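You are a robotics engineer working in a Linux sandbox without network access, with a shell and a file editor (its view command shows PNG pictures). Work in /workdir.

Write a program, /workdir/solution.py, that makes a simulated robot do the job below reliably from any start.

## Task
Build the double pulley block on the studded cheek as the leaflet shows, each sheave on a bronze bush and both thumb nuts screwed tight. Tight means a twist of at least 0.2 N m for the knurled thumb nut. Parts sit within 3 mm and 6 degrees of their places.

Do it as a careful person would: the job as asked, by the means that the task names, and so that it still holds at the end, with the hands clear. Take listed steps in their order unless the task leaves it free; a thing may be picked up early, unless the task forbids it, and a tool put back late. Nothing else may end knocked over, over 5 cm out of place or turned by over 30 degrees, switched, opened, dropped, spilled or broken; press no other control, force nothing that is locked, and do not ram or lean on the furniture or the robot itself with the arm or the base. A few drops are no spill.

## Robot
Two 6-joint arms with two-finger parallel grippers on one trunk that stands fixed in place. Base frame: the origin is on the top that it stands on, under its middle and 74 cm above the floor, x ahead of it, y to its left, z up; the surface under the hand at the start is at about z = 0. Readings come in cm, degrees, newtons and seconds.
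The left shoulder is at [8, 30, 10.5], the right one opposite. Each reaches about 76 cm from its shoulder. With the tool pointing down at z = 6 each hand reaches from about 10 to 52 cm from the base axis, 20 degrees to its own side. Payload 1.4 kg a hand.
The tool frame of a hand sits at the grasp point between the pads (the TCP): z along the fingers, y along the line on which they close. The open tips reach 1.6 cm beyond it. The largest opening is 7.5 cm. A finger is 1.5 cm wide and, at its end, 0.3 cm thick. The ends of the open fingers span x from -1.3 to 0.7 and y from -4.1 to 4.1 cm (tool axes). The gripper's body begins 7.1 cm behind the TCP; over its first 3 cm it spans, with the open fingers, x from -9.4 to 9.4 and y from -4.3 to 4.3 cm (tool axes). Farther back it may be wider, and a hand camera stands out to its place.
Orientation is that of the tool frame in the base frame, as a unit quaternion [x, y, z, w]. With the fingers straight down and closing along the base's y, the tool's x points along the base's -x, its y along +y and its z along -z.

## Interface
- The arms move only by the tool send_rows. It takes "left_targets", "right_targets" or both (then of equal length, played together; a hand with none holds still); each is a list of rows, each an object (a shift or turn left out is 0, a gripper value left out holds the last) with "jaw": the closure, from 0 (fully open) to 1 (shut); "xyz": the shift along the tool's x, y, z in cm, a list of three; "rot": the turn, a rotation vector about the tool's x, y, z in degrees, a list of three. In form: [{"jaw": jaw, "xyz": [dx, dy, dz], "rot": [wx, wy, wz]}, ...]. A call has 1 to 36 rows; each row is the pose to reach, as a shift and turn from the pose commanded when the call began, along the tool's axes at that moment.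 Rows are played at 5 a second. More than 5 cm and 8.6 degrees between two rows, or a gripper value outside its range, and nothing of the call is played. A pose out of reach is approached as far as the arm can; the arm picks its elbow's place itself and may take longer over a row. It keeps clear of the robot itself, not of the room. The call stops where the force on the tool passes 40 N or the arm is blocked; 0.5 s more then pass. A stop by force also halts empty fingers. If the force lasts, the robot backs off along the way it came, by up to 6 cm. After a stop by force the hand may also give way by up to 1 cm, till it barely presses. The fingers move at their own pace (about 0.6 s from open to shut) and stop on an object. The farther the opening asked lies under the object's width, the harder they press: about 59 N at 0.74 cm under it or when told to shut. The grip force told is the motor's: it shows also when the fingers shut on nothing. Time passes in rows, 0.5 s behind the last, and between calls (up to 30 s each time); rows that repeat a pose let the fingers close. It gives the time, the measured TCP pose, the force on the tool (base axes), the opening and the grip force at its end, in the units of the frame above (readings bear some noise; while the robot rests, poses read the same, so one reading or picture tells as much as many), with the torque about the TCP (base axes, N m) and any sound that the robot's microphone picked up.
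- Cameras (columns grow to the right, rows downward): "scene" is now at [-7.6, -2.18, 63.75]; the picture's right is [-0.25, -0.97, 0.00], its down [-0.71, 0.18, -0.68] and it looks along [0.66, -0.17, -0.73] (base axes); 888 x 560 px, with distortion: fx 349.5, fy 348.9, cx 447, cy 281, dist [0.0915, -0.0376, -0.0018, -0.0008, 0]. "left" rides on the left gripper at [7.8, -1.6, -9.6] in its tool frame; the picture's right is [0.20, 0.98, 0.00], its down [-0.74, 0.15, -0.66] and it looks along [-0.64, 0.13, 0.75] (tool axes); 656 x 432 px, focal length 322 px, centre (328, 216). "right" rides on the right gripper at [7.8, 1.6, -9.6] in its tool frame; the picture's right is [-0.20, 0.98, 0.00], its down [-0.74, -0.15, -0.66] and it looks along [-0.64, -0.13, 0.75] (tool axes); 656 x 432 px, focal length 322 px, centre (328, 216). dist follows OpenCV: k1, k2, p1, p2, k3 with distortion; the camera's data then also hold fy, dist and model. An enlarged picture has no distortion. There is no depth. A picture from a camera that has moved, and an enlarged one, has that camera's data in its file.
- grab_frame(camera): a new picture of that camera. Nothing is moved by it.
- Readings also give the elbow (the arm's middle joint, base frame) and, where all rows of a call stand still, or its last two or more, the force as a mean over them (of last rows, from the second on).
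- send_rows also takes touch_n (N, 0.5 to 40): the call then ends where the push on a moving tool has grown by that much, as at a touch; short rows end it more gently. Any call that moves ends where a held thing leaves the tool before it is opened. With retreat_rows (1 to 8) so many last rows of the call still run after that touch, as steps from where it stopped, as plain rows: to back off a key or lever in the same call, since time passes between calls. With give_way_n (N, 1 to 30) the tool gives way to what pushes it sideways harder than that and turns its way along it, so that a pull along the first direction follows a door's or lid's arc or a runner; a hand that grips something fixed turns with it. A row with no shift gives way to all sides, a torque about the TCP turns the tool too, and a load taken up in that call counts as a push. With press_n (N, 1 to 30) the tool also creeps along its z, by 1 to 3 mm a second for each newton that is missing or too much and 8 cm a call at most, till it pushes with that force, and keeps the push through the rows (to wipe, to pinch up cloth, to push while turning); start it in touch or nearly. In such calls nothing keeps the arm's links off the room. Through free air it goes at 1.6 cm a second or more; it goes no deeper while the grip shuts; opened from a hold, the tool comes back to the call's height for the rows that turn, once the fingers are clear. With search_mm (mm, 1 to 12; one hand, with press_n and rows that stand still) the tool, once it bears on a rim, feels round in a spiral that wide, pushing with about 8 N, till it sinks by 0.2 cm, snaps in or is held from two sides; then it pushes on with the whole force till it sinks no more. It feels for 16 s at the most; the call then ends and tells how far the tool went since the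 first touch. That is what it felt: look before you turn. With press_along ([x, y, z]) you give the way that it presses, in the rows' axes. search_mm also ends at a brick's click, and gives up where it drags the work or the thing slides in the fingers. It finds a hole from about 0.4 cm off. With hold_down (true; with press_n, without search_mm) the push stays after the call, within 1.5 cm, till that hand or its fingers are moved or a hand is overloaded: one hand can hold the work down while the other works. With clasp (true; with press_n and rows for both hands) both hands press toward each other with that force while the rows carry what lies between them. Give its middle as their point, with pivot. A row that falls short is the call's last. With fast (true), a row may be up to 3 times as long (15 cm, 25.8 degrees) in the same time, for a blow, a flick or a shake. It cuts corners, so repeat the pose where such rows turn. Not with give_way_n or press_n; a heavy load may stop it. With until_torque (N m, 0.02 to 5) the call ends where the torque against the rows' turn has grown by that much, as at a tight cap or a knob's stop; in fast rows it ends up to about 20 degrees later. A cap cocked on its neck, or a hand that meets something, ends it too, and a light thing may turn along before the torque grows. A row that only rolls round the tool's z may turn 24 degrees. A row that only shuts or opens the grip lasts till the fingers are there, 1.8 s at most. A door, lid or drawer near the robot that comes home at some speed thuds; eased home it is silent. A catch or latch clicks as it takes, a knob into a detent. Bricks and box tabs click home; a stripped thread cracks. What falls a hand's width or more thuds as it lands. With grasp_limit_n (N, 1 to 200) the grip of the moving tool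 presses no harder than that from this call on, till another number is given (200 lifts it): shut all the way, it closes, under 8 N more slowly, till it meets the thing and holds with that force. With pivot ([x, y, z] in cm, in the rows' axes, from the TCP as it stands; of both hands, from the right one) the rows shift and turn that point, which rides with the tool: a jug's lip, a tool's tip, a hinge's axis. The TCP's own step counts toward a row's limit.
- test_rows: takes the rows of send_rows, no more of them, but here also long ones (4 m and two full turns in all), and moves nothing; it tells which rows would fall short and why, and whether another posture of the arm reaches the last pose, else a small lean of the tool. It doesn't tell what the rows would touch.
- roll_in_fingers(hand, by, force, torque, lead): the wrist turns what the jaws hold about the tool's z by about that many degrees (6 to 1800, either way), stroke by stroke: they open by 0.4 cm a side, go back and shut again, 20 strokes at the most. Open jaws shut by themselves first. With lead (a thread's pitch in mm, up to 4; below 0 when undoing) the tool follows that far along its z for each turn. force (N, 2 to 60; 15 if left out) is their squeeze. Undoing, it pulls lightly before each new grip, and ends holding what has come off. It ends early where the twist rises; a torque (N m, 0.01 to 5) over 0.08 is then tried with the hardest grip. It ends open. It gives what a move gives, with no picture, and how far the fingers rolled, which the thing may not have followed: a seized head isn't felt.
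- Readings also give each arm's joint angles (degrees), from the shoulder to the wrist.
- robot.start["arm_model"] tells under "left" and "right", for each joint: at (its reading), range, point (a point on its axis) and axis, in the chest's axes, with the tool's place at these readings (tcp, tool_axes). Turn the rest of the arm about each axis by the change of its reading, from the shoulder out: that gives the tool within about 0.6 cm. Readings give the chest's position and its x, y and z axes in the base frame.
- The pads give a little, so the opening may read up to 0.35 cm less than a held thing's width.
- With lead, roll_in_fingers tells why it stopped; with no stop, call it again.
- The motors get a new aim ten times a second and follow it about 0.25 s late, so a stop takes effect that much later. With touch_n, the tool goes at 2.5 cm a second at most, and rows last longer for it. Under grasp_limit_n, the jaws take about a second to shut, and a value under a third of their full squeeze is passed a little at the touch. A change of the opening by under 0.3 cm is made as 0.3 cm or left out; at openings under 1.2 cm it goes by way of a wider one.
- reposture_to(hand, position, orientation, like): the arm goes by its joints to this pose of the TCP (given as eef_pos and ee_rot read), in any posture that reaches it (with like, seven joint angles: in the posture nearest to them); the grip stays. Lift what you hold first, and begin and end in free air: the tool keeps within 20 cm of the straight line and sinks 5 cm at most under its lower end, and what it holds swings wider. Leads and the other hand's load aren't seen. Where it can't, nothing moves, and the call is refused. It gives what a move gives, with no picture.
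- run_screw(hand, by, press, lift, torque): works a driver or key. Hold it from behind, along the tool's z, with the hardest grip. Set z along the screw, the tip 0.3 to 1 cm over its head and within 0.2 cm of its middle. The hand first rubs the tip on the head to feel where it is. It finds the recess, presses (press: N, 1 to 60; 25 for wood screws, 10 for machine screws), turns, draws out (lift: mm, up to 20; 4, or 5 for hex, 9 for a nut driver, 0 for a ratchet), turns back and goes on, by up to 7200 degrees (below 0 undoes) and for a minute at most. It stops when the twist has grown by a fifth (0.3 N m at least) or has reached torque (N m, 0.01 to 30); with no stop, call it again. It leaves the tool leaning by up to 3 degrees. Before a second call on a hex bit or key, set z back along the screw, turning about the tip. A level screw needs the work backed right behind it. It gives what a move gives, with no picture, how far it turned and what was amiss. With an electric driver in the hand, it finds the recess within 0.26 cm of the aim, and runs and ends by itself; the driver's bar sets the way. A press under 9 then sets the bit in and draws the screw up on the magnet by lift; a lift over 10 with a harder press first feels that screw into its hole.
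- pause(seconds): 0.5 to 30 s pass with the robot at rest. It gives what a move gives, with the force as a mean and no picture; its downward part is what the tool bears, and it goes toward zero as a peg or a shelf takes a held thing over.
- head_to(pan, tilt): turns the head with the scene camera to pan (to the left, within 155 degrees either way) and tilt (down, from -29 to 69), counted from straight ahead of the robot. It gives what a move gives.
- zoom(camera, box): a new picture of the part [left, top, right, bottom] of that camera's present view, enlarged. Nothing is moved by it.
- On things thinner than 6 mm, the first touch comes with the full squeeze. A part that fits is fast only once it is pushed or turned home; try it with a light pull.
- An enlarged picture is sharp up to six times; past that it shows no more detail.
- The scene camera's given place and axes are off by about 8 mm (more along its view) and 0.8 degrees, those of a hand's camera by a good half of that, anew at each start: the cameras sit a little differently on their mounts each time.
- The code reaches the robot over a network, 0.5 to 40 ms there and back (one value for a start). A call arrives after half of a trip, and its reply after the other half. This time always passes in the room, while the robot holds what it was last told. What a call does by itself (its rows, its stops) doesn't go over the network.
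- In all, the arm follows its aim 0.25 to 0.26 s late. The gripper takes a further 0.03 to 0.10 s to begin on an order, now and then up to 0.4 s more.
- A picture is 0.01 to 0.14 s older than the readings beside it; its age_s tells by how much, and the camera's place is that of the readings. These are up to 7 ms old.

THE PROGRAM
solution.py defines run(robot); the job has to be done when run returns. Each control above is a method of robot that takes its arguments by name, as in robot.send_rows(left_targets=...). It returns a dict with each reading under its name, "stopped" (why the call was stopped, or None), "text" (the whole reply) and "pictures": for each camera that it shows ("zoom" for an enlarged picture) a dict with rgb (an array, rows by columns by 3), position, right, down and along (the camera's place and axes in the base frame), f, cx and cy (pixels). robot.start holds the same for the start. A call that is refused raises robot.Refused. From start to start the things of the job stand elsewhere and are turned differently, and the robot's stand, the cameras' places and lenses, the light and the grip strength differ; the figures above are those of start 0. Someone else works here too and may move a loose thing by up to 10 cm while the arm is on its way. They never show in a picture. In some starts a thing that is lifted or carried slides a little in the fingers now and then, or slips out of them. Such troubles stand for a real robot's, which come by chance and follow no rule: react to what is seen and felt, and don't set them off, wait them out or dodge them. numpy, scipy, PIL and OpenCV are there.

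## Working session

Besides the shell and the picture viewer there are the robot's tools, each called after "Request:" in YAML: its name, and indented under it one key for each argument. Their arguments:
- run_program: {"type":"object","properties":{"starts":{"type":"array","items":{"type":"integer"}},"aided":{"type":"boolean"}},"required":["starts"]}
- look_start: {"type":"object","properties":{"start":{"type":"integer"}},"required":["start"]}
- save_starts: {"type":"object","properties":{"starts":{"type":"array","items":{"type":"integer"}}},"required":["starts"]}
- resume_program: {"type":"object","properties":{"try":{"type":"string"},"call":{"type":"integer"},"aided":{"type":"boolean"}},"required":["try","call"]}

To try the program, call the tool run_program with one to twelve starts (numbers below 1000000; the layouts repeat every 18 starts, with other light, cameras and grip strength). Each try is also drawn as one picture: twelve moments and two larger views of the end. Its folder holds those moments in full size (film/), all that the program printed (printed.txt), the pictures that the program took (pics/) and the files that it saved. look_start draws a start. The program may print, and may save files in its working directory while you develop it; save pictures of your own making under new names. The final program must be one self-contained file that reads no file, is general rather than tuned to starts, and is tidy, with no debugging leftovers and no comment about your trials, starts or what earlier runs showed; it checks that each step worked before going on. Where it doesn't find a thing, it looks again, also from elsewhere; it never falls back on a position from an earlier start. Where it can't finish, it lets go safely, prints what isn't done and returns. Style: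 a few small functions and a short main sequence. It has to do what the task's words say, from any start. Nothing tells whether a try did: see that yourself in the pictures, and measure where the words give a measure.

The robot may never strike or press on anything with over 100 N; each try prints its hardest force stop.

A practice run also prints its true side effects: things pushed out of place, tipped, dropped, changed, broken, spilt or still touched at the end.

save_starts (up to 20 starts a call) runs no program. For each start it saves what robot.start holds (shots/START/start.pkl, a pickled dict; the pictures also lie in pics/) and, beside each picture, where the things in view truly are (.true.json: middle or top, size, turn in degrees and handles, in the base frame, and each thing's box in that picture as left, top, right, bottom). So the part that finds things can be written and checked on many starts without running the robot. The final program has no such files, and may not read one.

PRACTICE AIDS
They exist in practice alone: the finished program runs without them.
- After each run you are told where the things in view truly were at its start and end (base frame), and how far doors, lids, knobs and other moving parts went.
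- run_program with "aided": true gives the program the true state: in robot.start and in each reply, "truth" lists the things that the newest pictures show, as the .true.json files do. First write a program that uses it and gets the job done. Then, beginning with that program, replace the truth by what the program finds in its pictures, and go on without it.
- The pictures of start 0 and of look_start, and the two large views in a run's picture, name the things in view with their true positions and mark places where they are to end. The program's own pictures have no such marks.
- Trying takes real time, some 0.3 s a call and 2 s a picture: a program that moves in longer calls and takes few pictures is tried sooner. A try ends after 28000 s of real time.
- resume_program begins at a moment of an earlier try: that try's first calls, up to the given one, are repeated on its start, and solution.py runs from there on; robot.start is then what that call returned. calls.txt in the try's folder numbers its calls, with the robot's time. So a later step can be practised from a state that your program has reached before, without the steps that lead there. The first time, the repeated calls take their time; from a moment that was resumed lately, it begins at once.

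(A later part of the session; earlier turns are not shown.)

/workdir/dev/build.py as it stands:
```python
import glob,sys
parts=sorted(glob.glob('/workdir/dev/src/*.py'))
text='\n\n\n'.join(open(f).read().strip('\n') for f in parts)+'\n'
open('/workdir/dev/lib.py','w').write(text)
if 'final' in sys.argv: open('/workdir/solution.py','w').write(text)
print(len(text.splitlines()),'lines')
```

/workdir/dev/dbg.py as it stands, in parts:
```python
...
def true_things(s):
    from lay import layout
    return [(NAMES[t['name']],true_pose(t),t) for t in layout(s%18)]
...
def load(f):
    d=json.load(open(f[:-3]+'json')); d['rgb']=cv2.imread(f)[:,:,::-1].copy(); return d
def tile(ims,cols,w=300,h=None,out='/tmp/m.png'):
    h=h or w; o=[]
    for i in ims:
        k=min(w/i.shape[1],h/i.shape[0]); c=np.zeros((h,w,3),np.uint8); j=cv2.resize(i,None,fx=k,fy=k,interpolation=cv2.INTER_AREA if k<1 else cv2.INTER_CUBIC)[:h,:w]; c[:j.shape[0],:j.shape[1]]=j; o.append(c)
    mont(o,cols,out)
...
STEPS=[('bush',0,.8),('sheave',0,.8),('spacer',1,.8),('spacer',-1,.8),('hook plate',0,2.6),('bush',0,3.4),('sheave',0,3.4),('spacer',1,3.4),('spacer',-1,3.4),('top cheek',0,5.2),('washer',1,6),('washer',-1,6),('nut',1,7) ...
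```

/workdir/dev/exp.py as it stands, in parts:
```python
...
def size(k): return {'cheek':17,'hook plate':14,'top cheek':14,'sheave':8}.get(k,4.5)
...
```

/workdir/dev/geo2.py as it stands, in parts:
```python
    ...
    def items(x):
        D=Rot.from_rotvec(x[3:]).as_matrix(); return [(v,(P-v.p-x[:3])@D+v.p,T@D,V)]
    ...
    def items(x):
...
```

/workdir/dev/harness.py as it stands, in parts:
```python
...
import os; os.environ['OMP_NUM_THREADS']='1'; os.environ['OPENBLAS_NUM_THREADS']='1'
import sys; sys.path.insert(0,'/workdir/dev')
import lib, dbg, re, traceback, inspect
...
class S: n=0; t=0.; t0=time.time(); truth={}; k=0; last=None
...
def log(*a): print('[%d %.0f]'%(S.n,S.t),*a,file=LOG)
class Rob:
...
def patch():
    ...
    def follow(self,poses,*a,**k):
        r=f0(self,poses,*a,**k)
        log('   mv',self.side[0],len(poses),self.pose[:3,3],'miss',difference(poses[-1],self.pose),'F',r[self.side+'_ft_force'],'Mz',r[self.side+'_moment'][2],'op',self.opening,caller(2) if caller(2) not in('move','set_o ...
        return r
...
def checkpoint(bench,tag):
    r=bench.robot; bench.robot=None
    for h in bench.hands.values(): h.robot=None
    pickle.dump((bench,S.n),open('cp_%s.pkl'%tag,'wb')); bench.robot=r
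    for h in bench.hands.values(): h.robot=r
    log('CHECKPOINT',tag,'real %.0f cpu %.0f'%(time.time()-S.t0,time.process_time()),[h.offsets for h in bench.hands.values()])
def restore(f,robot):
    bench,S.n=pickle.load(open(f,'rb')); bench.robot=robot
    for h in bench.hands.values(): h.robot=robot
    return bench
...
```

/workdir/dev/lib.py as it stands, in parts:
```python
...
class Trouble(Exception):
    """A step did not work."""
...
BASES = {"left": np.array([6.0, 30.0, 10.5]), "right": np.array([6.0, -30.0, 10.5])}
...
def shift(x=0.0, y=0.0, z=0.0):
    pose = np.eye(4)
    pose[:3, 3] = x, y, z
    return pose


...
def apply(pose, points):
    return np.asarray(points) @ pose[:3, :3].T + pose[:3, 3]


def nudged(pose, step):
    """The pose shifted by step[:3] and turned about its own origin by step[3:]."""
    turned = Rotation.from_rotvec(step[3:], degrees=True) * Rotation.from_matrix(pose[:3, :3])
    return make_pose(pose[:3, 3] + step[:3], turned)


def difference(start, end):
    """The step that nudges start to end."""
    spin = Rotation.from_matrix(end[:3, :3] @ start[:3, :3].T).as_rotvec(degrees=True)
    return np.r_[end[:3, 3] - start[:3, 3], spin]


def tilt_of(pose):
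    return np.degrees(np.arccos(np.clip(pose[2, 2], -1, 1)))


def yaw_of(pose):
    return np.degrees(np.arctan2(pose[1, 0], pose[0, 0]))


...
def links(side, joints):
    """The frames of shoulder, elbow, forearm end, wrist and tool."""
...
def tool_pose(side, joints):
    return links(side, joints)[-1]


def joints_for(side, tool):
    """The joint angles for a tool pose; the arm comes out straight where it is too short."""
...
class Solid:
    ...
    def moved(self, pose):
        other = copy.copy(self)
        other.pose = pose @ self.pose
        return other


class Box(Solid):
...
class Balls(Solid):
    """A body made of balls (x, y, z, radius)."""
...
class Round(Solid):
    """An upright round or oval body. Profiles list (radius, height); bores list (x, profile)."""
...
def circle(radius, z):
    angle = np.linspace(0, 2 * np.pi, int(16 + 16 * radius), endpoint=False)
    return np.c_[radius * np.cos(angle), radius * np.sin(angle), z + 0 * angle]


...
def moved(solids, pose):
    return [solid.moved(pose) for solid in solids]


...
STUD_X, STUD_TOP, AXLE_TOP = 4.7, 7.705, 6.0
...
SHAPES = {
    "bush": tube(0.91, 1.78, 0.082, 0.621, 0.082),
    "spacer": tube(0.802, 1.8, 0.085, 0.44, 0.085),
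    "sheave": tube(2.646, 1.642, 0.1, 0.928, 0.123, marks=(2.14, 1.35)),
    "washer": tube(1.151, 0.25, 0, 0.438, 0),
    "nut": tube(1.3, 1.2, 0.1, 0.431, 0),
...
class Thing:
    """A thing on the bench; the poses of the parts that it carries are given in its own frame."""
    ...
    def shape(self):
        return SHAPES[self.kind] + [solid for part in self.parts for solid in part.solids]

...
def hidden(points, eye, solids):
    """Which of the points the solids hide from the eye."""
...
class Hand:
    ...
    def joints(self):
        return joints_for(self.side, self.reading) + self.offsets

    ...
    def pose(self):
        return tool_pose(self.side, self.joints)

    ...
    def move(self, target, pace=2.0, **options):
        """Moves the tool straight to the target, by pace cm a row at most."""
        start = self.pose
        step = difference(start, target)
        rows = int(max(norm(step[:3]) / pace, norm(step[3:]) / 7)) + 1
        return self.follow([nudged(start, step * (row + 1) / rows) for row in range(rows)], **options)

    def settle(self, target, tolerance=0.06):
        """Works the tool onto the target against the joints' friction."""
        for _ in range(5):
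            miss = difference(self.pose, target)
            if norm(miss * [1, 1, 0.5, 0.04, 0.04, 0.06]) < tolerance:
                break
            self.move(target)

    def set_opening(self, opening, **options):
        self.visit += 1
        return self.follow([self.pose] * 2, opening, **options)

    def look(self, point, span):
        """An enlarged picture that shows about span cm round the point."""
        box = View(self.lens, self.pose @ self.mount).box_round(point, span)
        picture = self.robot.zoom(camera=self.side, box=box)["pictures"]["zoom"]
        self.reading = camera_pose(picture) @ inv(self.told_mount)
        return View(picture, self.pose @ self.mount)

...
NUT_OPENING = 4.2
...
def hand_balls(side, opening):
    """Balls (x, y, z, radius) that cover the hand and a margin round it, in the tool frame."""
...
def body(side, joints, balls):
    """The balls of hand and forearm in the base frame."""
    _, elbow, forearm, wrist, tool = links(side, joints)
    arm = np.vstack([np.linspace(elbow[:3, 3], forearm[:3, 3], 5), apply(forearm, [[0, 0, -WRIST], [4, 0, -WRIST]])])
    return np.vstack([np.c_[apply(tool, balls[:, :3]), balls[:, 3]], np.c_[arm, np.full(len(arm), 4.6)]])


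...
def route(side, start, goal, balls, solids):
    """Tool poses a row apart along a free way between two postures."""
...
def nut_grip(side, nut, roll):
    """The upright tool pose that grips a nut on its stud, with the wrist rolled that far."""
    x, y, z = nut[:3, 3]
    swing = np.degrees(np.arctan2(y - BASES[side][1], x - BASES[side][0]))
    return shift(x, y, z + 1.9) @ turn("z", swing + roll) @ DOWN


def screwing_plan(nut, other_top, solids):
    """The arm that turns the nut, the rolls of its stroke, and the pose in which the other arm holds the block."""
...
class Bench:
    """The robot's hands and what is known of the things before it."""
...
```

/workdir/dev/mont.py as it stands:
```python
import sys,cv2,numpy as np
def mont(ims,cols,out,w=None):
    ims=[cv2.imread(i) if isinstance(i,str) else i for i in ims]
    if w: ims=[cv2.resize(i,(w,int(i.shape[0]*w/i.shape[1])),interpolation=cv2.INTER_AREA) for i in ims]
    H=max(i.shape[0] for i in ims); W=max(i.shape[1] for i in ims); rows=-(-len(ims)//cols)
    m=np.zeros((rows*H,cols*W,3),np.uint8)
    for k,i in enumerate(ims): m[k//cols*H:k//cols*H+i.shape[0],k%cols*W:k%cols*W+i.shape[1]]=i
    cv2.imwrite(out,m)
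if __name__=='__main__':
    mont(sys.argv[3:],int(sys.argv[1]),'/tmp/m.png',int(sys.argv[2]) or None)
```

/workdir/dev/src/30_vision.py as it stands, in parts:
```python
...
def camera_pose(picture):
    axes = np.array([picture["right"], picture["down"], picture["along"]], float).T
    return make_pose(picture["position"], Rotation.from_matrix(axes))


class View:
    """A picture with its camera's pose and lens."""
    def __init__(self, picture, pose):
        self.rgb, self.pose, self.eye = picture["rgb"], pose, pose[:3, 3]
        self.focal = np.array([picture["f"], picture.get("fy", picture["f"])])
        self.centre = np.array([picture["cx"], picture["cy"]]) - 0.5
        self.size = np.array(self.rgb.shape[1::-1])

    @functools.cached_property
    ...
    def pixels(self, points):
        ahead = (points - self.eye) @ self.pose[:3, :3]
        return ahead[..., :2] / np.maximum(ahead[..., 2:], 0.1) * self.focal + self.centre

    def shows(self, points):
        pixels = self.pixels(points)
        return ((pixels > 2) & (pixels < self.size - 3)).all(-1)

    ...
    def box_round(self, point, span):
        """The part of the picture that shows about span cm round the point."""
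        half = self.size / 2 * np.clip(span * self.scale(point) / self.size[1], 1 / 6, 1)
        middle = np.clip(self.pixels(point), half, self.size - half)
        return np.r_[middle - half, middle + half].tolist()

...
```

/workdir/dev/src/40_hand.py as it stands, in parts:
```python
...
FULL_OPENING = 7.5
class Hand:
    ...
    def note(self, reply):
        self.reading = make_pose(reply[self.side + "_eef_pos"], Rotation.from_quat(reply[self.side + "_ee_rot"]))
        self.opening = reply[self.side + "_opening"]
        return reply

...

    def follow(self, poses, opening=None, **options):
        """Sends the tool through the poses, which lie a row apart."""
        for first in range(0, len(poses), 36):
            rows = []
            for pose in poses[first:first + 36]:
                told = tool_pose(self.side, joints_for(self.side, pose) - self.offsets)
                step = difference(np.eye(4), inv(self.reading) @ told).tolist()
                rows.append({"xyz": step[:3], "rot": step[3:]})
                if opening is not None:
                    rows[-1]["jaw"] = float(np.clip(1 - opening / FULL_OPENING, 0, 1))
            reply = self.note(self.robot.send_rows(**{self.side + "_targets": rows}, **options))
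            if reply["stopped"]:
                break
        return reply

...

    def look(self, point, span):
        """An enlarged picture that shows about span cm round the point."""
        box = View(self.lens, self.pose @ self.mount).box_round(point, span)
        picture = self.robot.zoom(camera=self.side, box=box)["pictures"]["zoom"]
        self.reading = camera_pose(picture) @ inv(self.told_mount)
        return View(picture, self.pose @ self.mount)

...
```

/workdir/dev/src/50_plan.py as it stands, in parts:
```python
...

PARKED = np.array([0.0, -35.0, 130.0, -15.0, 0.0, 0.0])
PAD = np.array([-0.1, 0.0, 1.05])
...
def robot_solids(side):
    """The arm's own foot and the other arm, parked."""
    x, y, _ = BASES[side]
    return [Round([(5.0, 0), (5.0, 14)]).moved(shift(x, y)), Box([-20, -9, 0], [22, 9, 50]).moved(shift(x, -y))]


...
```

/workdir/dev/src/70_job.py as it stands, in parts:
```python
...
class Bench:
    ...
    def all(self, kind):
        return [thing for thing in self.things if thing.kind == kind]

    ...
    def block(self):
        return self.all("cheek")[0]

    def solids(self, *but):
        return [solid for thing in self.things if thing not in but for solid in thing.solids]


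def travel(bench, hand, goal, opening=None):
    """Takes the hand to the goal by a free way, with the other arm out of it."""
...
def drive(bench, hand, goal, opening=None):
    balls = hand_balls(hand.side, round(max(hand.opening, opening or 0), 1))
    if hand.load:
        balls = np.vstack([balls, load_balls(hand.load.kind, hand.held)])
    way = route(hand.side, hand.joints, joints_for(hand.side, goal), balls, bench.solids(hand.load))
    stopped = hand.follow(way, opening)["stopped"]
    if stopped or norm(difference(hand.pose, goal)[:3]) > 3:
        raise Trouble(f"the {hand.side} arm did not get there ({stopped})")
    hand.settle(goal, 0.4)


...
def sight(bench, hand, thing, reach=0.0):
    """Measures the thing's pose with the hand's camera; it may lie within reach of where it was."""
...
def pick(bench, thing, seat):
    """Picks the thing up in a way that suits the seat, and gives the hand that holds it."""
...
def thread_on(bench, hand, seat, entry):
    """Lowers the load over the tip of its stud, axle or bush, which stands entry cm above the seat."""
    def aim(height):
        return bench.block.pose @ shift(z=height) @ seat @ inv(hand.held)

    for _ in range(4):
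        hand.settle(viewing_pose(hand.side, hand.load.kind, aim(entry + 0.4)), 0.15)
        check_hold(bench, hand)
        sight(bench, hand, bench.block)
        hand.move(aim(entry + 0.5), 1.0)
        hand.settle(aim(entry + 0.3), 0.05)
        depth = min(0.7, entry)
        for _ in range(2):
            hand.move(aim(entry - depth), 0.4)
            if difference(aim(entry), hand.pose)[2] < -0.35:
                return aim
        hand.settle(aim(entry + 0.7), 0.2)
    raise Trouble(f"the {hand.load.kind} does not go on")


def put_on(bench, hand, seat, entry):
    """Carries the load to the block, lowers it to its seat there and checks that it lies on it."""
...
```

```bash
cd /workdir; python3 - <<'E'
p='dev/src/70_job.py'; s=open(p).read()
s=s.replace('''    way = route(hand.side, hand.joints, joints_for(hand.side, goal), balls, bench.solids(hand.load))
''','''    arms = [Balls(body(other.side, other.joints, hand_balls(other.side, round(other.opening, 1))))
            for other in bench.hands.values() if other is not hand]
    way = route(hand.side, hand.joints, joints_for(hand.side, goal), balls, bench.solids(hand.load) + arms)
''')
s=s.replace('''        depth = min(0.7, entry)
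        for _ in range(2):
            hand.move(aim(entry - depth), 0.4)
            if difference(aim(entry), hand.pose)[2] < -0.35:
                return aim
        hand.settle(aim(entry + 0.7), 0.2)
''','''        low = aim(entry - 0.9)
        hand.move(low, 0.4)
        for radius in (0.15, 0.25, None):
            if difference(aim(entry), hand.pose)[2] < -0.5:
                return aim
            if radius:
                hand.follow([shift(x, y) @ low for x, y, _ in circle(radius, 0)[::2]] + [low])
        hand.settle(aim(entry + 0.7), 0.2)
''')
s+='''

def hold_down(bench, hand, press):
    """Presses the shut fingers on the block, in a pose given in the block's frame, and keeps them there."""
    travel(bench, hand, shift(z=2) @ bench.block.pose @ press, 0)
    sight(bench, hand, bench.block, 1.5)
    hand.settle(shift(z=0.8) @ bench.block.pose @ press, 0.15)
    hand.follow([hand.pose] * 12, press_n=12, press_along=(-hand.reading[2, :3]).tolist(), hold_down=True)
    if norm(difference(bench.block.pose @ press, hand.pose)[:3]) > 1.5:
        raise Trouble("the hand that holds the block slid off")
'''
open(p,'w').write(s)
E
python3 dev/build.py; cat > solution.py <<'E'
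import sys; sys.path.insert(0,'/workdir/dev')
from harness import *
def convert(B,n):
    for t in B.things:
        sh=t.__dict__.pop('shape'); t.parts=[]
        if t.kind=='cheek':
            i=4
            for k,x,z in STEPS[:n]: t.parts.append(Thing(k,sh[i].pose)); i+=len(SHAPES[k])
def run(robot):
    patch(); robot=Rob(robot); B=restore('/workdir/runs/014_start12/cp_12.pkl',robot); convert(B,13)
    try:
        blk=B.block; k,x,z=STEPS[13]; seat=shift(x*STUD_X,0,z)
        h=lib.pick(B,B.all('nut')[0],blk.pose@seat); lib.put_on(B,h,seat,STUD_TOP-z); checkpoint(B,'13')
        nut,other=blk.parts[-2:]
        side,rolls,press=screwing_plan(blk.pose@shift(nut.pose[0,3],0,6.25),apply(blk.pose@other.pose,[0,0,1.2]),B.solids())
        log('PLAN',side,rolls,180-tilt_of(press))
        h=B.hands[side]; hp=[x for x in B.hands.values() if x is not h][0]
        lib.hold_down(B,hp,inv(blk.pose)@press); log(S.last['text'][-400:])
        aim=lambda roll:nut_grip(side,blk.pose@nut.pose,roll)
        lib.drive(B,h,shift(z=2.5)@aim(rolls[0]),NUT_OPENING); lib.sight(B,h,blk,1.5); h.move(aim(rolls[0]),1); checkpoint(B,'held')
        def tell(tag,r):
            h.look(apply(blk.pose@nut.pose,[0,0,.6]),15); T=S.last['truth']
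            n=min([t for t in T if 'nut' in t['name']],key=lambda t:norm(t['centre'][:2]-h.pose[:2,3])); c=[t for t in T if 'top' in t['name']][0]
            log(tag,'J6 %.1f'%h.joints[5],'M',r[side+'_moment'][2],'hF',r[hp.side+'_ft_force'],'op',h.opening,'z%.2f'%h.pose[2,3],'est%.2f'%nut.pose[2,3],'nut',n['centre'],n['yaw'],'blk',c['yaw'],c['tilt'],'rel',(n['yaw']-c['yaw'])%360,r['stopped'] or '',r.get('sound',''))
        for i in range(40):
            h.settle(aim(rolls[0]),.15); r=h.set_opening(0)
            if nut.pose[2,3]<6.29: break
            r=h.follow([aim(x) for x in np.arange(rolls[0]-8,rolls[-1]-1,-8)],until_torque=.3); tell('turn',r)
            nut.pose=shift(z=-.125*(rolls[0]-rolls[-1])/360)@nut.pose
            h.set_opening(NUT_OPENING); h.follow([aim(x) for x in rolls[::-2]],fast=True)
        checkpoint(B,'near')
        for i in range(3):
            for x in rolls[1:]:
                r=h.move(aim(x)); tell('step',r)
            h.set_opening(NUT_OPENING); h.follow([aim(x) for x in rolls[::-2]],fast=True); h.settle(aim(rolls[0]),.15); r=h.set_opening(0); tell('shut',r)
        h.set_opening(NUT_OPENING); h.move(shift(z=4)@h.pose); hp.move(shift(z=4)@hp.pose)
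    except Exception: log(traceback.format_exc()); print('failed',traceback.format_exc()[-200:])
E
```

```text
963 lines
```

Request:
resume_program:
  try: "014_start12"
  call: 435
  aided: true

```text
start 12: the program ran to its end; ended at 702 s after 98 calls; force stops 0; side effects: tackle cheek is still touched; tackle nut1 is still touched; tackle nut2 is still touched; picture: runs/018_start12/film.png
truly, at the start (base frame, cm): studded cheek middle [27.3, 5.2, 3.9], turned -105.0 degrees; hook plate middle [26.5, -32.9, 2.2], turned -90.0 degrees; top cheek middle [35.7, -30.3, 2.2], turned -90.0 degrees; bronze bush middle [15.4, 1.0, 0.9], turned 27.0 degrees; rope sheave middle [15.0, 23.5, 0.8], turned -111.0 degrees; steel spacer middle [28.9, -13.8, 0.9], turned -135.0 degrees; steel spacer middle [38.6, 10.5, 0.9], turned -12.0 degrees; bronze bush middle [45.1, 12.0, 0.9], turned 137.0 degrees; rope sheave middle [31.1, 31.8, 0.8], turned 172.0 degrees; steel spacer middle [26.1, -8.1, 0.9], turned 87.0 degrees; steel spacer middle [45.9, -12.8, 0.9], turned -34.0 degrees; thick washer middle [41.5, -2.0, 2.3], turned -90.0 degrees; thick washer middle [41.5, -8.0, 2.3], turned -90.0 degrees; knurled thumb nut middle [18.4, -12.5, 0.6], turned 111.0 degrees; knurled thumb nut middle [13.7, -11.2, 0.6], turned -177.0 degrees; pulley leaflet middle [60.2, -9.8, 13.3], turned -90.0 degrees
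truly, at the end (base frame, cm): studded cheek middle [27.8, 3.3, 3.9], turned -37.0 degrees; hook plate middle [30.6, 1.3, 3.0], turned -36.0 degrees; top cheek middle [27.8, 3.3, 5.6], turned -37.0 degrees; rope sheave middle [27.7, 3.2, 1.6], turned -147.0 degrees; steel spacer middle [31.6, 0.4, 4.3], turned 152.0 degrees; steel spacer middle [24.0, 6.1, 1.7], turned -156.0 degrees; rope sheave middle [27.8, 3.3, 4.2], turned 133.0 degrees; steel spacer middle [24.0, 6.1, 4.3], turned 33.0 degrees; thick washer middle [31.5, 0.4, 6.2], turned -88.0 degrees; thick washer middle [24.0, 6.1, 6.1], turned -70.0 degrees; knurled thumb nut middle [31.5, 0.5, 6.9], turned 28.0 degrees; knurled thumb nut middle [24.0, 4.4, 7.1], turned 29.0 degrees; pulley leaflet middle [60.2, -9.8, 13.3], turned -90.0 degrees
failed     return self._answer()
           ~~~~~~~~~~~~^^
Refused: row 1 steps farther than a row can; nothing moved
```

```bash
cd /workdir; grep -e thread_on -e hold_down runs/018_start12/log.txt | cut -c1-170;  grep -v -e ' mv ' runs/018_start12/log.txt | cut -c1-190 | tail -n +8 | head -70
```

```text
[453 558]    mv r 1 [22.54  5.23 10.51] miss [ 0.25  0.13  0.31  0.57 -0.26 -0.03] F [-0.2, -2.7, -1.0] Mz 0.04 op 2.31 thread_on
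[459 563]    mv r 3 [22.43  5.3   9.26] miss [ 0.15  0.19  0.46  0.58 -0.27  0.12] F [-0.6, -3.6, -0.6] Mz -0.02 op 2.31 thread_on
[460 565]    mv r 10 [22.43  5.25  8.76] miss [ 0.15  0.14 -0.03  0.46 -0.47 -0.03] F [0.2, -1.4, -0.5] Mz 0.0 op 2.31 thread_on
[473 588]    mv r 12 [21.42  5.45  9.44] miss [ 0.2  -0.17 -0.64 -0.56 -4.24  0.83] F [-4.3, -1.1, 8.9] Mz -0.04 op 1.09 hold_down
[469 571] CHECKPOINT 13 real 52 cpu 7 [array([-0.1 ,  0.33,  0.55,  1.59, -0.19, -3.44]), array([ 0.26,  0.36, -0.01,  3.02, -3.59, -5.24])]
[469 571] PLAN left [ 100   90   80   70   60   50   40   30   20   10    0  -10  -20  -30  -40  -50  -60  -70  -80  -90 -100] 54.999999999999986
[471 582]  see r cheek q0.61 [ 0.5   0.23  0.14 -0.36 -0.79 -0.  ] z0.17 tilt0.2 true[ 0.72 -0.11]
[473 588] still pressing with: 12
right_moment: [-0.05, 0.05, -0.04]
right_opening: 1.09
right_grasp_force: 59.2
right_joint angles: [86.7, 27.1, 0.0, 92.2, 51.2, 146.1, 17.2]
right_elbow: [6.8, -16.0, 34.0]
right joints allow a turn about the tool's z of: [100.0, -140.0]
chest position: [-0.02, 0.01, 10.49]
chest axes: [[1.0, 0.0, 0.0001], [0.0, 1.0, 0.0], [-0.0001, 0.0, 1.0]]
head pan, tilt: [-12.8, 58.7]
[475 594]  see l cheek q0.60 [-0.18  0.12 -0.3   0.29  0.43 -0.12] z-0.13 tilt0.6 true[ 0.9  -0.23]
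[476 597] CHECKPOINT held real 114 cpu 16 [array([-0.09,  0.31,  0.56,  1.58, -0.19, -3.44]), array([ 0.24,  0.37, -0.02,  3.  , -3.58, -5.  ])]
[481 605] turn J6 -93.0 M 0.06 hF [-6.7, -2.6, 12.5] op 2.46 z8.70 est7.00 nut [31.3, 0.6, 7.5] -142.0 blk -32.0 0 rel 250.0  
[486 615] turn J6 -93.2 M 0.07 hF [-6.1, -2.3, 12.0] op 2.29 z8.87 est6.93 nut [31.3, 0.6, 7.4] 9.0 blk -33.0 0 rel 42.0  
[492 627] turn J6 -92.8 M 0.09 hF [-6.1, -3.1, 10.6] op 2.47 z8.66 est6.86 nut [31.3, 0.6, 7.4] 169.0 blk -33.0 0 rel 202.0  
[498 639] turn J6 -92.8 M 0.09 hF [-5.0, -2.2, 10.0] op 2.31 z8.65 est6.79 nut [31.4, 0.5, 7.3] -36.0 blk -35.0 5 rel 359.0  
[504 650] turn J6 -93.1 M 0.08 hF [-5.3, -1.9, 10.4] op 2.47 z8.50 est6.72 nut [31.4, 0.5, 7.2] 124.0 blk -35.0 5 rel 159.0  
[510 661] turn J6 -92.9 M 0.11 hF [-4.8, -2.3, 10.5] op 2.31 z8.41 est6.65 nut [31.4, 0.5, 7.2] -81.0 blk -36.0 5 rel 315.0  
[516 672] turn J6 -92.8 M 0.05 hF [-4.6, -2.2, 10.2] op 2.47 z8.43 est6.58 nut [31.5, 0.5, 7.1] 80.0 blk -36.0 5 rel 116.0  
[522 684] turn J6 -93.1 M 0.05 hF [-4.1, -2.8, 10.0] op 2.31 z8.28 est6.51 nut [31.5, 0.5, 7.0] -126.0 blk -37.0 5 rel 271.0  
[528 696] turn J6 -93.3 M 0.09 hF [-5.2, -1.9, 10.4] op 2.47 z8.20 est6.44 nut [31.5, 0.5, 7.0] 36.0 blk -37.0 4 rel 73.0  
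[532 702] Traceback (most recent call last):
  File "solution.py", line 28, in run
    r=h.follow([aim(x) for x in np.arange(rolls[0]-8,rolls[-1]-1,-8)],until_torque=.3); tell('turn',r)
  File "/workdir/dev/harness.py", line 49, in follow
    r=f0(self,poses,*a,**k)
  File "/workdir/dev/lib.py", line 510, in follow
    reply = self.note(self.robot.send_rows(**{self.side + "_targets": rows}, **options))
                      ~~~~~~~~~~~~~~~~~~~~^^^^^^^^^^^^^^^^^^^^^^^^^^^^^^^^^^^^^^^^^^^^^
  File "/workdir/dev/harness.py", line 15, in call
    r=f(**k); S.n+=1; S.t=r.get('time',S.t); S.last=r
           ~~~~~~~~~~~~^^
Refused: row 1 steps farther than a row can; nothing moved
```

View /workdir/runs/018_start12/film.png

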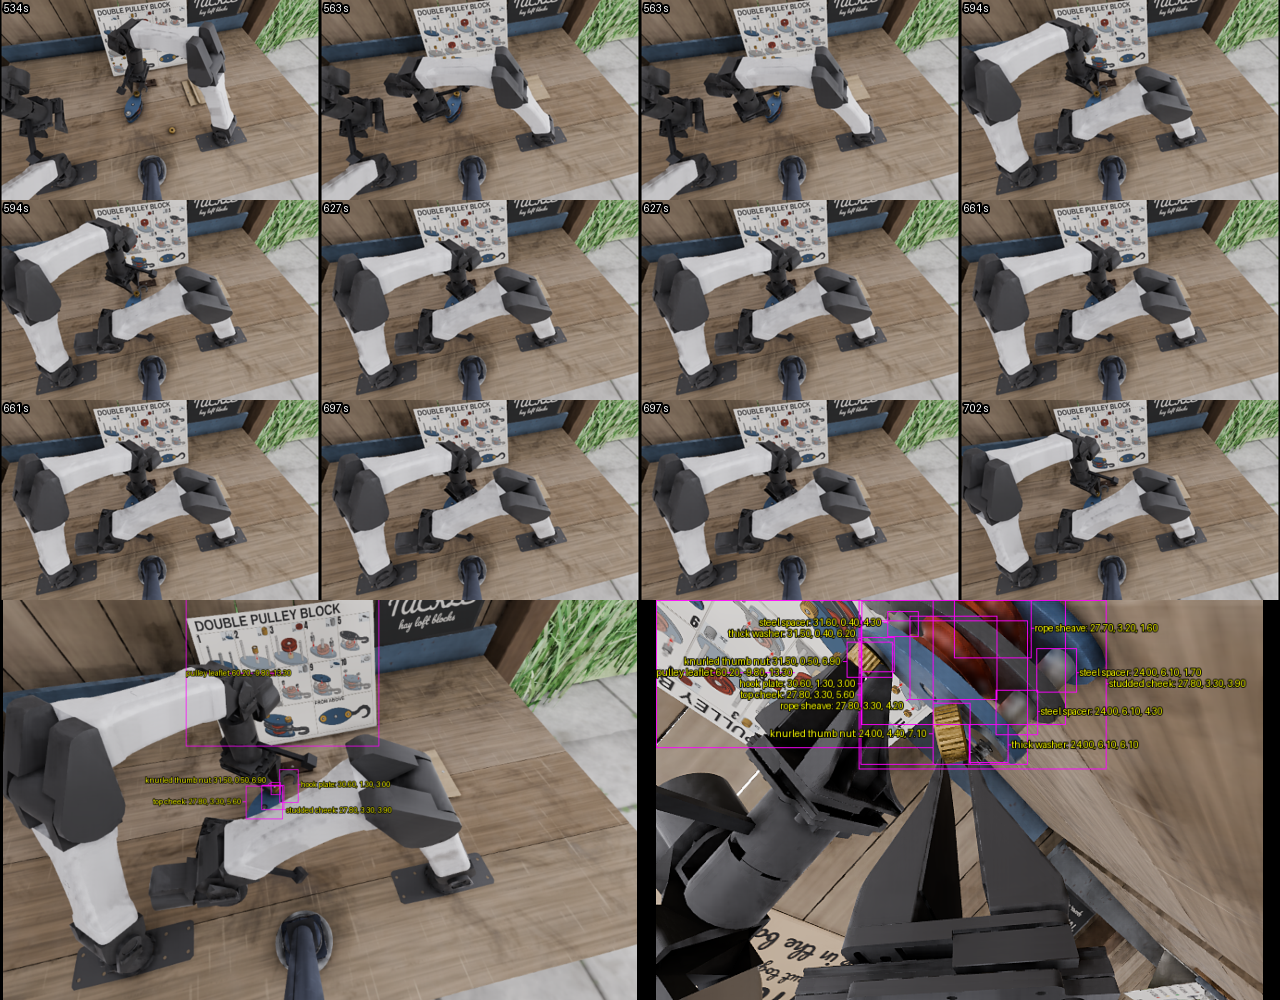

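```bash
cd /workdir; sed -n '/^\[452 /,/^\[478 /p' runs/018_start12/log.txt | grep '^\[' | cut -c1-160; tail -22 runs/018_start12/log.txt | head -6 | cut -c1-170
```

```text
[452 556]  see r cheek q0.70 [-0.13  0.05  0.08 -0.2  -0.31  0.06] z0.08 tilt0.7 true[1.11 0.06]
[453 558]    mv r 1 [22.54  5.23 10.51] miss [ 0.25  0.13  0.31  0.57 -0.26 -0.03] F [-0.2, -2.7, -1.0] Mz 0.04 op 2.31 thread_on
[454 559]    mv r 1 [22.33  5.17 10.12] miss [ 0.04  0.07  0.13  0.19 -0.02  0.14] F [0.3, -0.6, 0.1] Mz 0.04 op 2.31 settle
[455 559]    mv r 1 [22.18  5.02  9.83] miss [-0.11 -0.08 -0.17 -0.34  0.18 -0.25] F [-2.0, -4.5, -1.8] Mz 0.06 op 2.31 settle
[456 560]    mv r 1 [22.26  5.1   9.9 ] miss [-0.03 -0.   -0.1  -0.11 -0.1  -0.16] F [-1.5, -2.2, -1.2] Mz 0.0 op 2.31 settle
[457 561]    mv r 1 [22.22  5.19  9.92] miss [-0.06  0.09 -0.07  0.11  0.04  0.24] F [3.7, 7.9, 0.9] Mz 0.03 op 2.31 settle
[458 562]    mv r 1 [22.32  5.1   9.93] miss [ 0.03 -0.   -0.07 -0.06  0.   -0.1 ] F [-0.1, 0.3, -1.4] Mz 0.01 op 2.31 settle
[459 563]    mv r 3 [22.43  5.3   9.26] miss [ 0.15  0.19  0.46  0.58 -0.27  0.12] F [-0.6, -3.6, -0.6] Mz -0.02 op 2.31 thread_on
[460 565]    mv r 10 [22.43  5.25  8.76] miss [ 0.15  0.14 -0.03  0.46 -0.47 -0.03] F [0.2, -1.4, -0.5] Mz 0.0 op 2.31 thread_on
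[461 566]    mv r 1 [22.34  5.24  8.79] miss [ 0.06  0.13 -0.3   0.36 -0.41  0.14] F [-0.5, -3.3, -2.4] Mz -0.06 op 2.31 put_on
[462 567]    mv r 1 [22.35  5.21  8.79] miss [ 0.07  0.11 -0.3   0.07 -0.23 -0.11] F [-2.3, -4.5, -2.1] Mz 0.05 op 2.31 settle
[463 567]    mv r 1 [22.18  4.79  9.55] miss [-0.1  -0.32  0.46 -0.89  0.41 -0.07] F [0.1, -3.1, -1.9] Mz 0.02 op 2.31 settle
[464 568]    mv r 1 [22.15  4.91  9.49] miss [-0.13 -0.2   0.4  -0.34  0.19  0.  ] F [1.2, 4.1, 3.3] Mz -0.01 op 2.31 settle
[465 569]    mv r 1 [22.24  4.89  9.43] miss [-0.04 -0.21  0.34  0.1   0.04 -0.11] F [1.2, 3.1, 4.2] Mz 0.0 op 2.31 settle
[466 570]    mv r 1 [22.19  4.92  9.41] miss [-0.09 -0.18  0.32 -0.05 -0.   -0.01] F [0.1, -1.7, 4.5] Mz -0.01 op 2.31 settle
[467 571]    mv r 2 [22.33  5.23  9.35] miss [ 0.14  0.31 -0.06  0.8  -0.25 -0.03] F [-0.9, -0.5, 2.1] Mz 0.0 op 3.42 let_go
[468 571]    mv r 1 [22.26  5.16  9.48] miss [-0.07 -0.08 -0.97 -0.89  0.31  0.04] F [-2.5, -7.3, -2.4] Mz 0.0 op 3.42 let_go
[469 571]  see r cheek q0.55 [-0.11 -0.05 -0.05 -0.13  0.3   0.1 ] z0.03 tilt1.0 true[1.12 0.12]
[469 571] CHECKPOINT 13 real 52 cpu 7 [array([-0.1 ,  0.33,  0.55,  1.59, -0.19, -3.44]), array([ 0.26,  0.36, -0.01,  3.02, -3.59, -5.24])]
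[469 571] PLAN left [ 100   90   80   70   60   50   40   30   20   10    0  -10  -20  -30  -40  -50  -60  -70  -80  -90 -100] 54.999999999999986
[470 582]    mv r 26 [20.88  5.69 11.2 ] miss [ 0.07  0.36 -0.02  0.15  0.9  -0.05] F [-0.5, 2.3, 1.2] Mz 0.04 op 1.09 drive
[471 582]  see r cheek q0.61 [ 0.5   0.23  0.14 -0.36 -0.79 -0.  ] z0.17 tilt0.2 true[ 0.72 -0.11]
[472 585]    mv r 1 [21.22  5.63 10.08] miss [0.03 0.   0.01 0.31 0.12 0.  ] F [1.4, -7.8, -2.3] Mz 0.04 op 1.09 settle
[473 588]    mv r 12 [21.42  5.45  9.44] miss [ 0.2  -0.17 -0.64 -0.56 -4.24  0.83] F [-4.3, -1.1, 8.9] Mz -0.04 op 1.09 hold_down
[473 588] still pressing with: 12
[474 594]    mv l 23 [30.55  0.83 11.81] miss [ 0.06  0.18  0.24 -0.4  -0.33 -0.  ] F [4.0, -2.9, 2.1] Mz -0.04 op 4.24 drive
[475 594]  see l cheek q0.60 [-0.18  0.12 -0.3   0.29  0.43 -0.12] z-0.13 tilt0.6 true[ 0.9  -0.23]
[476 597]    mv l 4 [30.32  0.58  8.92] miss [-0.04 -0.15  0.19 -0.24 -0.15 -0.06] F [1.4, 1.1, 2.2] Mz -0.03 op 4.24 run
[476 597] CHECKPOINT held real 114 cpu 16 [array([-0.09,  0.31,  0.56,  1.58, -0.19, -3.44]), array([ 0.24,  0.37, -0.02,  3.  , -3.58, -5.  ])]
[477 597]    mv l 1 [30.25  0.71  8.5 ] miss [-0.11 -0.01 -0.23  0.23  0.21  0.04] F [-2.5, 3.3, -1.2] Mz 0.0 op 4.24 settle
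[478 598]    mv l 1 [30.35  0.66  8.61] miss [-0.01 -0.06 -0.12 -0.03 -0.05 -0.06] F [5.6, -4.5, 2.2] Mz -0.01 op 4.24 settle
[528 696] turn J6 -93.3 M 0.09 hF [-5.2, -1.9, 10.4] op 2.47 z8.20 est6.44 nut [31.5, 0.5, 7.0] 36.0 blk -37.0 4 rel 73.0  
[529 697]    mv l 2 [30.5   0.68  8.2 ] miss [-0.04  0.02  0.    0.31  0.1  -0.13] F [1.3, -2.3, -0.4] Mz 0.02 op 4.17 run
[530 700]    mv l 11 [29.9   0.91  8.1 ] miss [-0.45  0.18  0.    0.73  0.47 -0.98] F [4.2, -5.7, 1.5] Mz -0.04 op 4.17 run
[531 700]    mv l 1 [30.33  0.84  8.09] miss [-0.02  0.11 -0.01  0.23 -0.05  0.45] F [5.3, -6.1, 1.4] Mz -0.06 op 4.17 settle
[532 702]    mv l 2 [30.6   0.61  8.06] miss [ 0.27 -0.22 -0.04 -0.45 -0.62  0.25] F [1.5, -2.1, 0.5] Mz 0.02 op 2.31 run
[532 702] Traceback (most recent call last):
```

```bash
cd /workdir
python3 - <<'E'
p='dev/src/40_hand.py'; s=open(p).read()
a=s.index('    def follow('); b=s.index('    def look(')
s=s[:a]+'''    def move(self, *targets, opening=None, pace=2.6, touching=False, **options):
        """Takes the tool through the targets, by pace cm a row at most.

        What a free move falls short by is made up for in the next one; after a move in touch it is not.
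        """
        poses, limit = [self.aim], 22 if options.get("fast") else 8.3
        for target in targets:
            start = poses[-1]
            step = difference(start, tool_pose(self.side, joints_for(self.side, target) - self.offsets))
            count = int(max(norm(step[:3]) / pace, norm(step[3:]) / limit)) + 1
            poses += [nudged(start, step * (row + 1) / count) for row in range(count)]
        jaw = {} if opening is None else {"jaw": float(np.clip(1 - opening / FULL_OPENING, 0, 1))}
        for first in range(0, len(poses) - 1, 36):
            steps = [difference(np.eye(4), inv(poses[first]) @ pose).tolist() for pose in poses[first + 1:first + 37]]
            rows = [{"xyz": step[:3], "rot": step[3:], **jaw} for step in steps]
            reply = self.note(self.robot.send_rows(**{self.side + "_targets": rows}, **options))
            if reply["stopped"]:
                return reply
        if touching:
            self.aim = poses[-1]
        return reply

    def settle(self, target, tolerance=0.06):
        """Works the tool onto the target against the joints' friction."""
        for _ in range(5):
            miss = difference(self.pose, target)
            if norm(miss * [1, 1, 0.5, 0.04, 0.04, 0.06]) < tolerance:
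                break
            self.move(target)

    def set_opening(self, opening, **options):
        self.visit += 1
        return self.move(self.pose, self.pose, opening=opening, **options)

'''+s[b:]
s=s.replace('''        self.opening = reply[self.side + "_opening"]
''','''        self.opening, self.aim = reply[self.side + "_opening"], self.reading
''')
open(p,'w').write(s)
E
python3 - <<'E'
import pickle,numpy as np,sys
sys.path.insert(0,'/workdir/dev')
from dbg import *
P=[]
for s in range(18):
    d=pickle.load(open(f'/workdir/shots/{s}/start.pkl','rb')); p=d['pictures']['scene']
    L=[T for k,T,_ in true_things(s) if k=='leaflet'][0]@shift(0,-9.65)
    Q=np.array([T[:2,3] for k,T,_ in true_things(s) if k!='leaflet'])
    print(s,np.round(p['position'],1),round(p['f']),p['rgb'].shape,'leaf',L[:2,3],yaw_of(L),'x',Q[:,0].min(),Q[:,0].max(),'y',Q[:,1].min(),Q[:,1].max(),'dmin',min(norm(Q-b[:2],axis=1).min() for b in BASES.values()).round(),d['left_eef_pos'])
print([k for k in d.keys()]); print({k:v for k,v in p.items() if k!='rgb'})
E
```

```text
0 [-7.6 -2.2 63.8] 350 (560, 888, 3) leaf [56.15 -8.9 ] -90.0 x 19.9 51.7 y -35.3 29.6 dmin 22.0 [39.73, 29.65, 11.66]
1 [-8.9 -1.4 62. ] 445 (560, 888, 3) leaf [55.97 -6.48] -41.0 x 8.8 61.4 y -37.245029856570646 15.2 dmin 16.0 [39.64, 29.68, 11.33]
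2 [-8.8 -1.  62. ] 399 (560, 888, 3) leaf [55.62  0.34] -43.0 x 8.4 64.3 y -34.017050147401335 10.3 dmin 19.0 [39.63, 30.03, 11.45]
3 [-8.   0.7 62.9] 368 (560, 888, 3) leaf [56.55  1.33] -89.0 x 15.1 57.5 y -25.3 37.8 dmin 11.0 [39.68, 29.64, 12.57]
4 [-9.7  0.4 61.2] 343 (560, 888, 3) leaf [ 46.36 -10.56] -92.0 x 12.7 51.5 y -30.3 26.5 dmin 13.0 [39.63, 29.7, 11.33]
5 [-7.8  0.4 63.1] 374 (560, 888, 3) leaf [53.05  2.57] -91.0 x 21.8 46.5 y -35.3 33.4 dmin 24.0 [39.5, 29.68, 11.68]
6 [-8.6 -2.4 62.6] 353 (560, 888, 3) leaf [56.75 -9.43] -91.0 x 15.3 49.4 y -35.3 25.9 dmin 17.0 [39.75, 29.62, 10.58]
7 [-8.2 -1.  62.6] 447 (560, 888, 3) leaf [50.    8.06] -44.0 x 17.1 60.9 y -39.0 15.5 dmin 19.0 [30.41, 29.72, 13.18]
8 [-8.1 -2.2 63.1] 362 (560, 888, 3) leaf [57.36 -0.7 ] -46.0 x 14.1 64.0 y -44.7 21.7 dmin 12.0 [39.55, 29.68, 11.73]
9 [-10.5  -4.4  61.8] 380 (560, 888, 3) leaf [51.76 -7.8 ] -46.0 x 11.3 72.5 y -44.617050147401336 4.5 dmin 18.0 [39.66, 29.68, 11.7]
10 [-8.4  0.8 62.4] 360 (560, 888, 3) leaf [53.38  3.38] -45.0 x 12.6 57.3 y -32.4 26.7 dmin 15.0 [30.47, 29.74, 12.98]
11 [-9.2 -1.3 61.7] 387 (560, 888, 3) leaf [ 55.75 -10.63] -91.0 x 14.4 48.4 y -35.7 28.2 dmin 18.0 [39.68, 29.68, 12.55]
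12 [-8.8 -1.6 62.1] 427 (560, 888, 3) leaf [50.55 -9.8 ] -90.0 x 13.7 45.9 y -30.3 31.8 dmin 11.0 [39.74, 29.66, 11.59]
13 [-7.8 -0.9 63.2] 341 (560, 888, 3) leaf [ 55.95 -14.43] -91.0 x 21.9 48.3 y -35.2 32.2 dmin 23.0 [39.78, 29.66, 11.94]
14 [-9.  -4.  62.9] 348 (560, 888, 3) leaf [ 51.05 -42.67] -89.0 x 3.3 54.3 y -60.3 3.1 dmin 12.0 [39.73, 29.71, 11.72]
15 [-8.2 -0.8 62.6] 376 (560, 888, 3) leaf [ 55.85 -10.27] -89.0 x 19.4 48.9 y -35.3 15.0 dmin 20.0 [39.59, 29.66, 12.37]
16 [-8.6 -1.  62.2] 375 (560, 888, 3) leaf [ 53.27 -19.67] -86.0 x 13.4 62.5 y -46.2 26.4 dmin 18.0 [39.78, 29.63, 12.15]
17 [-8.9 -1.6 62. ] 439 (560, 888, 3) leaf [51.2   6.26] -44.0 x 4.5 57.3 y -37.1 13.0 dmin 17.0 [30.14, 29.76, 14.68]
['stopped', 'text', 'time', 'left_eef_pos', 'left_ee_rot', 'left_ft_force', 'left_moment', 'left_opening', 'left_grasp_force', 'left_joint angles', 'left_elbow', 'right_eef_pos', 'right_ee_rot', 'right_ft_force', 'right_moment', 'right_opening', 'right_grasp_force', 'right_joint angles', 'right_elbow', 'chest position', 'chest axes', 'head pan, tilt', 'pictures', 'arm_model']
{'position': array([-8.9 , -1.55, 62.02]), 'right': array([-0.21, -0.98,  0.  ]), 'down': array([-0.84,  0.18, -0.51]), 'along': array([ 0.5 , -0.11, -0.86]), 'f': 438.6, 'cx': 447.0, 'cy': 281.0, 'fy': 437.7, 'dist': array([ 0.09, -0.04, -0.  , -0.  ,  0.  ]), 'model': 'radial', 'age_s': 0.041}
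```

```bash
cd /workdir; python3 dev/build.py; cat > dev/t10.py <<'E'
from dbg import *
g=np.array([[x,y,1.] for x in np.arange(80,-5,-1.) for y in np.arange(60,-75,-1.)]); eye=np.array([-8.5,-1.5,62.5]); ims=[]
P=np.array([T[:2,3] for s in range(18) for k,T,_ in true_things(s) if k!='leaflet'])
for q in ([0,-35,130,-15],[45,-35,130,-15],[60,-35,130,-15],[-40,-35,130,-15],[-70,-35,130,-15],[110,-35,130,-15]):
    so=[]
    for side in BASES:
        J=np.array(q+[0,0],float); J[0]*=1 if side=='left' else -1
        sh,el,*_=links(side,J)
        so.append(Balls(np.vstack([body(side,J,hand_balls(side,7.5)),np.c_[np.linspace(sh[:3,3]-[0,0,6],el[:3,3],8),np.full(8,4.6)]])))
    H=np.concatenate([hidden(x,eye,so) for x in np.array_split(g,20)]).reshape(85,135)
    im=cv2.resize(np.dstack([255-H*120]*3).astype(np.uint8),None,fx=4,fy=4,interpolation=0)
    for x,y in P: cv2.circle(im,(int((60-y)*4),int((80-x)*4)),2,(0,0,255),-1)
    cv2.putText(im,str(q),(5,20),0,.6,(255,0,0),1); ims.append(im)
tile(ims,3,540,340)
E
OMP_NUM_THREADS=1 python3 dev/t10.py
```

```text
963 lines
```

View /tmp/m.png

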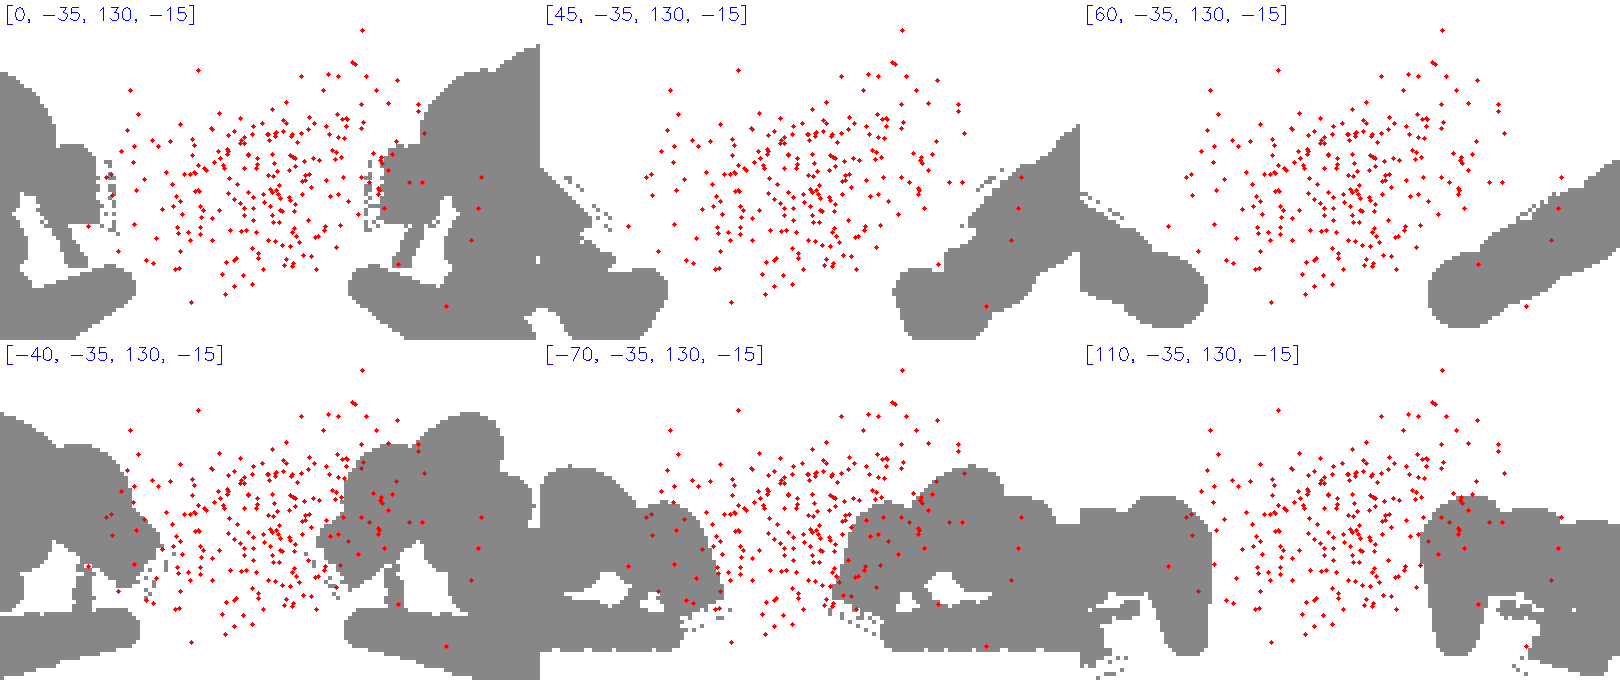

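```bash
cd /workdir; python3 - <<'E'
p='dev/src/30_vision.py'; s=open(p).read()
s=s.replace('''        self.size = np.array(self.rgb.shape[1::-1])
''','''        self.size, self.bulge = np.array(self.rgb.shape[1::-1]), picture.get("dist", (0, 0))[:2]
''')
s=s.replace('''        middle = np.clip(self.pixels(point), half, self.size - half)
''','''        off = self.pixels(point) - self.centre
        square = min(norm(off / self.focal) ** 2, 1.5)
        middle = np.clip(self.centre + off * (1 + np.dot(self.bulge, [square, square**2])), half, self.size - half)
''')
open(p,'w').write(s)
p='dev/src/50_plan.py'; s=open(p).read()
s=s.replace('PARKED = np.array([0.0, -35.0, 130.0, -15.0, 0.0, 0.0])','PARKED = {side: np.array([swing, -35.0, 130.0, -15.0, 0.0, 0.0]) for side, swing in (("left", 60), ("right", -60))}\nOTHER = {"left": "right", "right": "left"}')
s=s.replace('''    x, y, _ = BASES[side]
    return [Round([(5.0, 0), (5.0, 14)]).moved(shift(x, y)), Box([-20, -9, 0], [22, 9, 50]).moved(shift(x, -y))]''','''    x, y, _ = BASES[side]
    return [Round([(5.0, 0), (5.0, 14)]).moved(shift(x, y)), Box([-18, -18, 0], [10, 18, 50]).moved(shift(x, -y))]''')
open(p,'w').write(s)
E
python3 dev/build.py; cat > solution.py <<'E'
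import sys; sys.path.insert(0,'/workdir/dev')
from harness import *
def run(robot):
    patch0=None; robot=Rob(robot); B=lib.Bench(robot); out={}
    for h in B.hands.values():
        way=np.r_[np.linspace(h.joints,PARKED[h.side]*[0,1,1,1,1,1],5)[1:],np.linspace(PARKED[h.side]*[0,1,1,1,1,1],PARKED[h.side],7)[1:]]
        h.move(*[tool_pose(h.side,q) for q in way])
    r=robot.head_to(pan=robot.start['head pan, tilt'][0],tilt=54); p=r['pictures']['scene']; out['lens']=p
    V=View(p,camera_pose(p)); out['whole']=robot.zoom(camera='scene',box=[0,0,*V.size.tolist()])['pictures']['zoom']; out['tiles']=[]
    for x in (10,30,50,70):
        for y in range(-60,41,20):
            c=np.array([x,y,1.])
            if V.shows(c) and min(norm(c[:2]-b[:2]) for b in BASES.values())<72:
                out['tiles'].append((c,robot.zoom(camera='scene',box=V.box_round(c,30))['pictures']['zoom']))
    out['joints']={s:h.joints for s,h in B.hands.items()}
    pickle.dump(out,open('survey.pkl','wb'))
E
```

```text
966 lines
```

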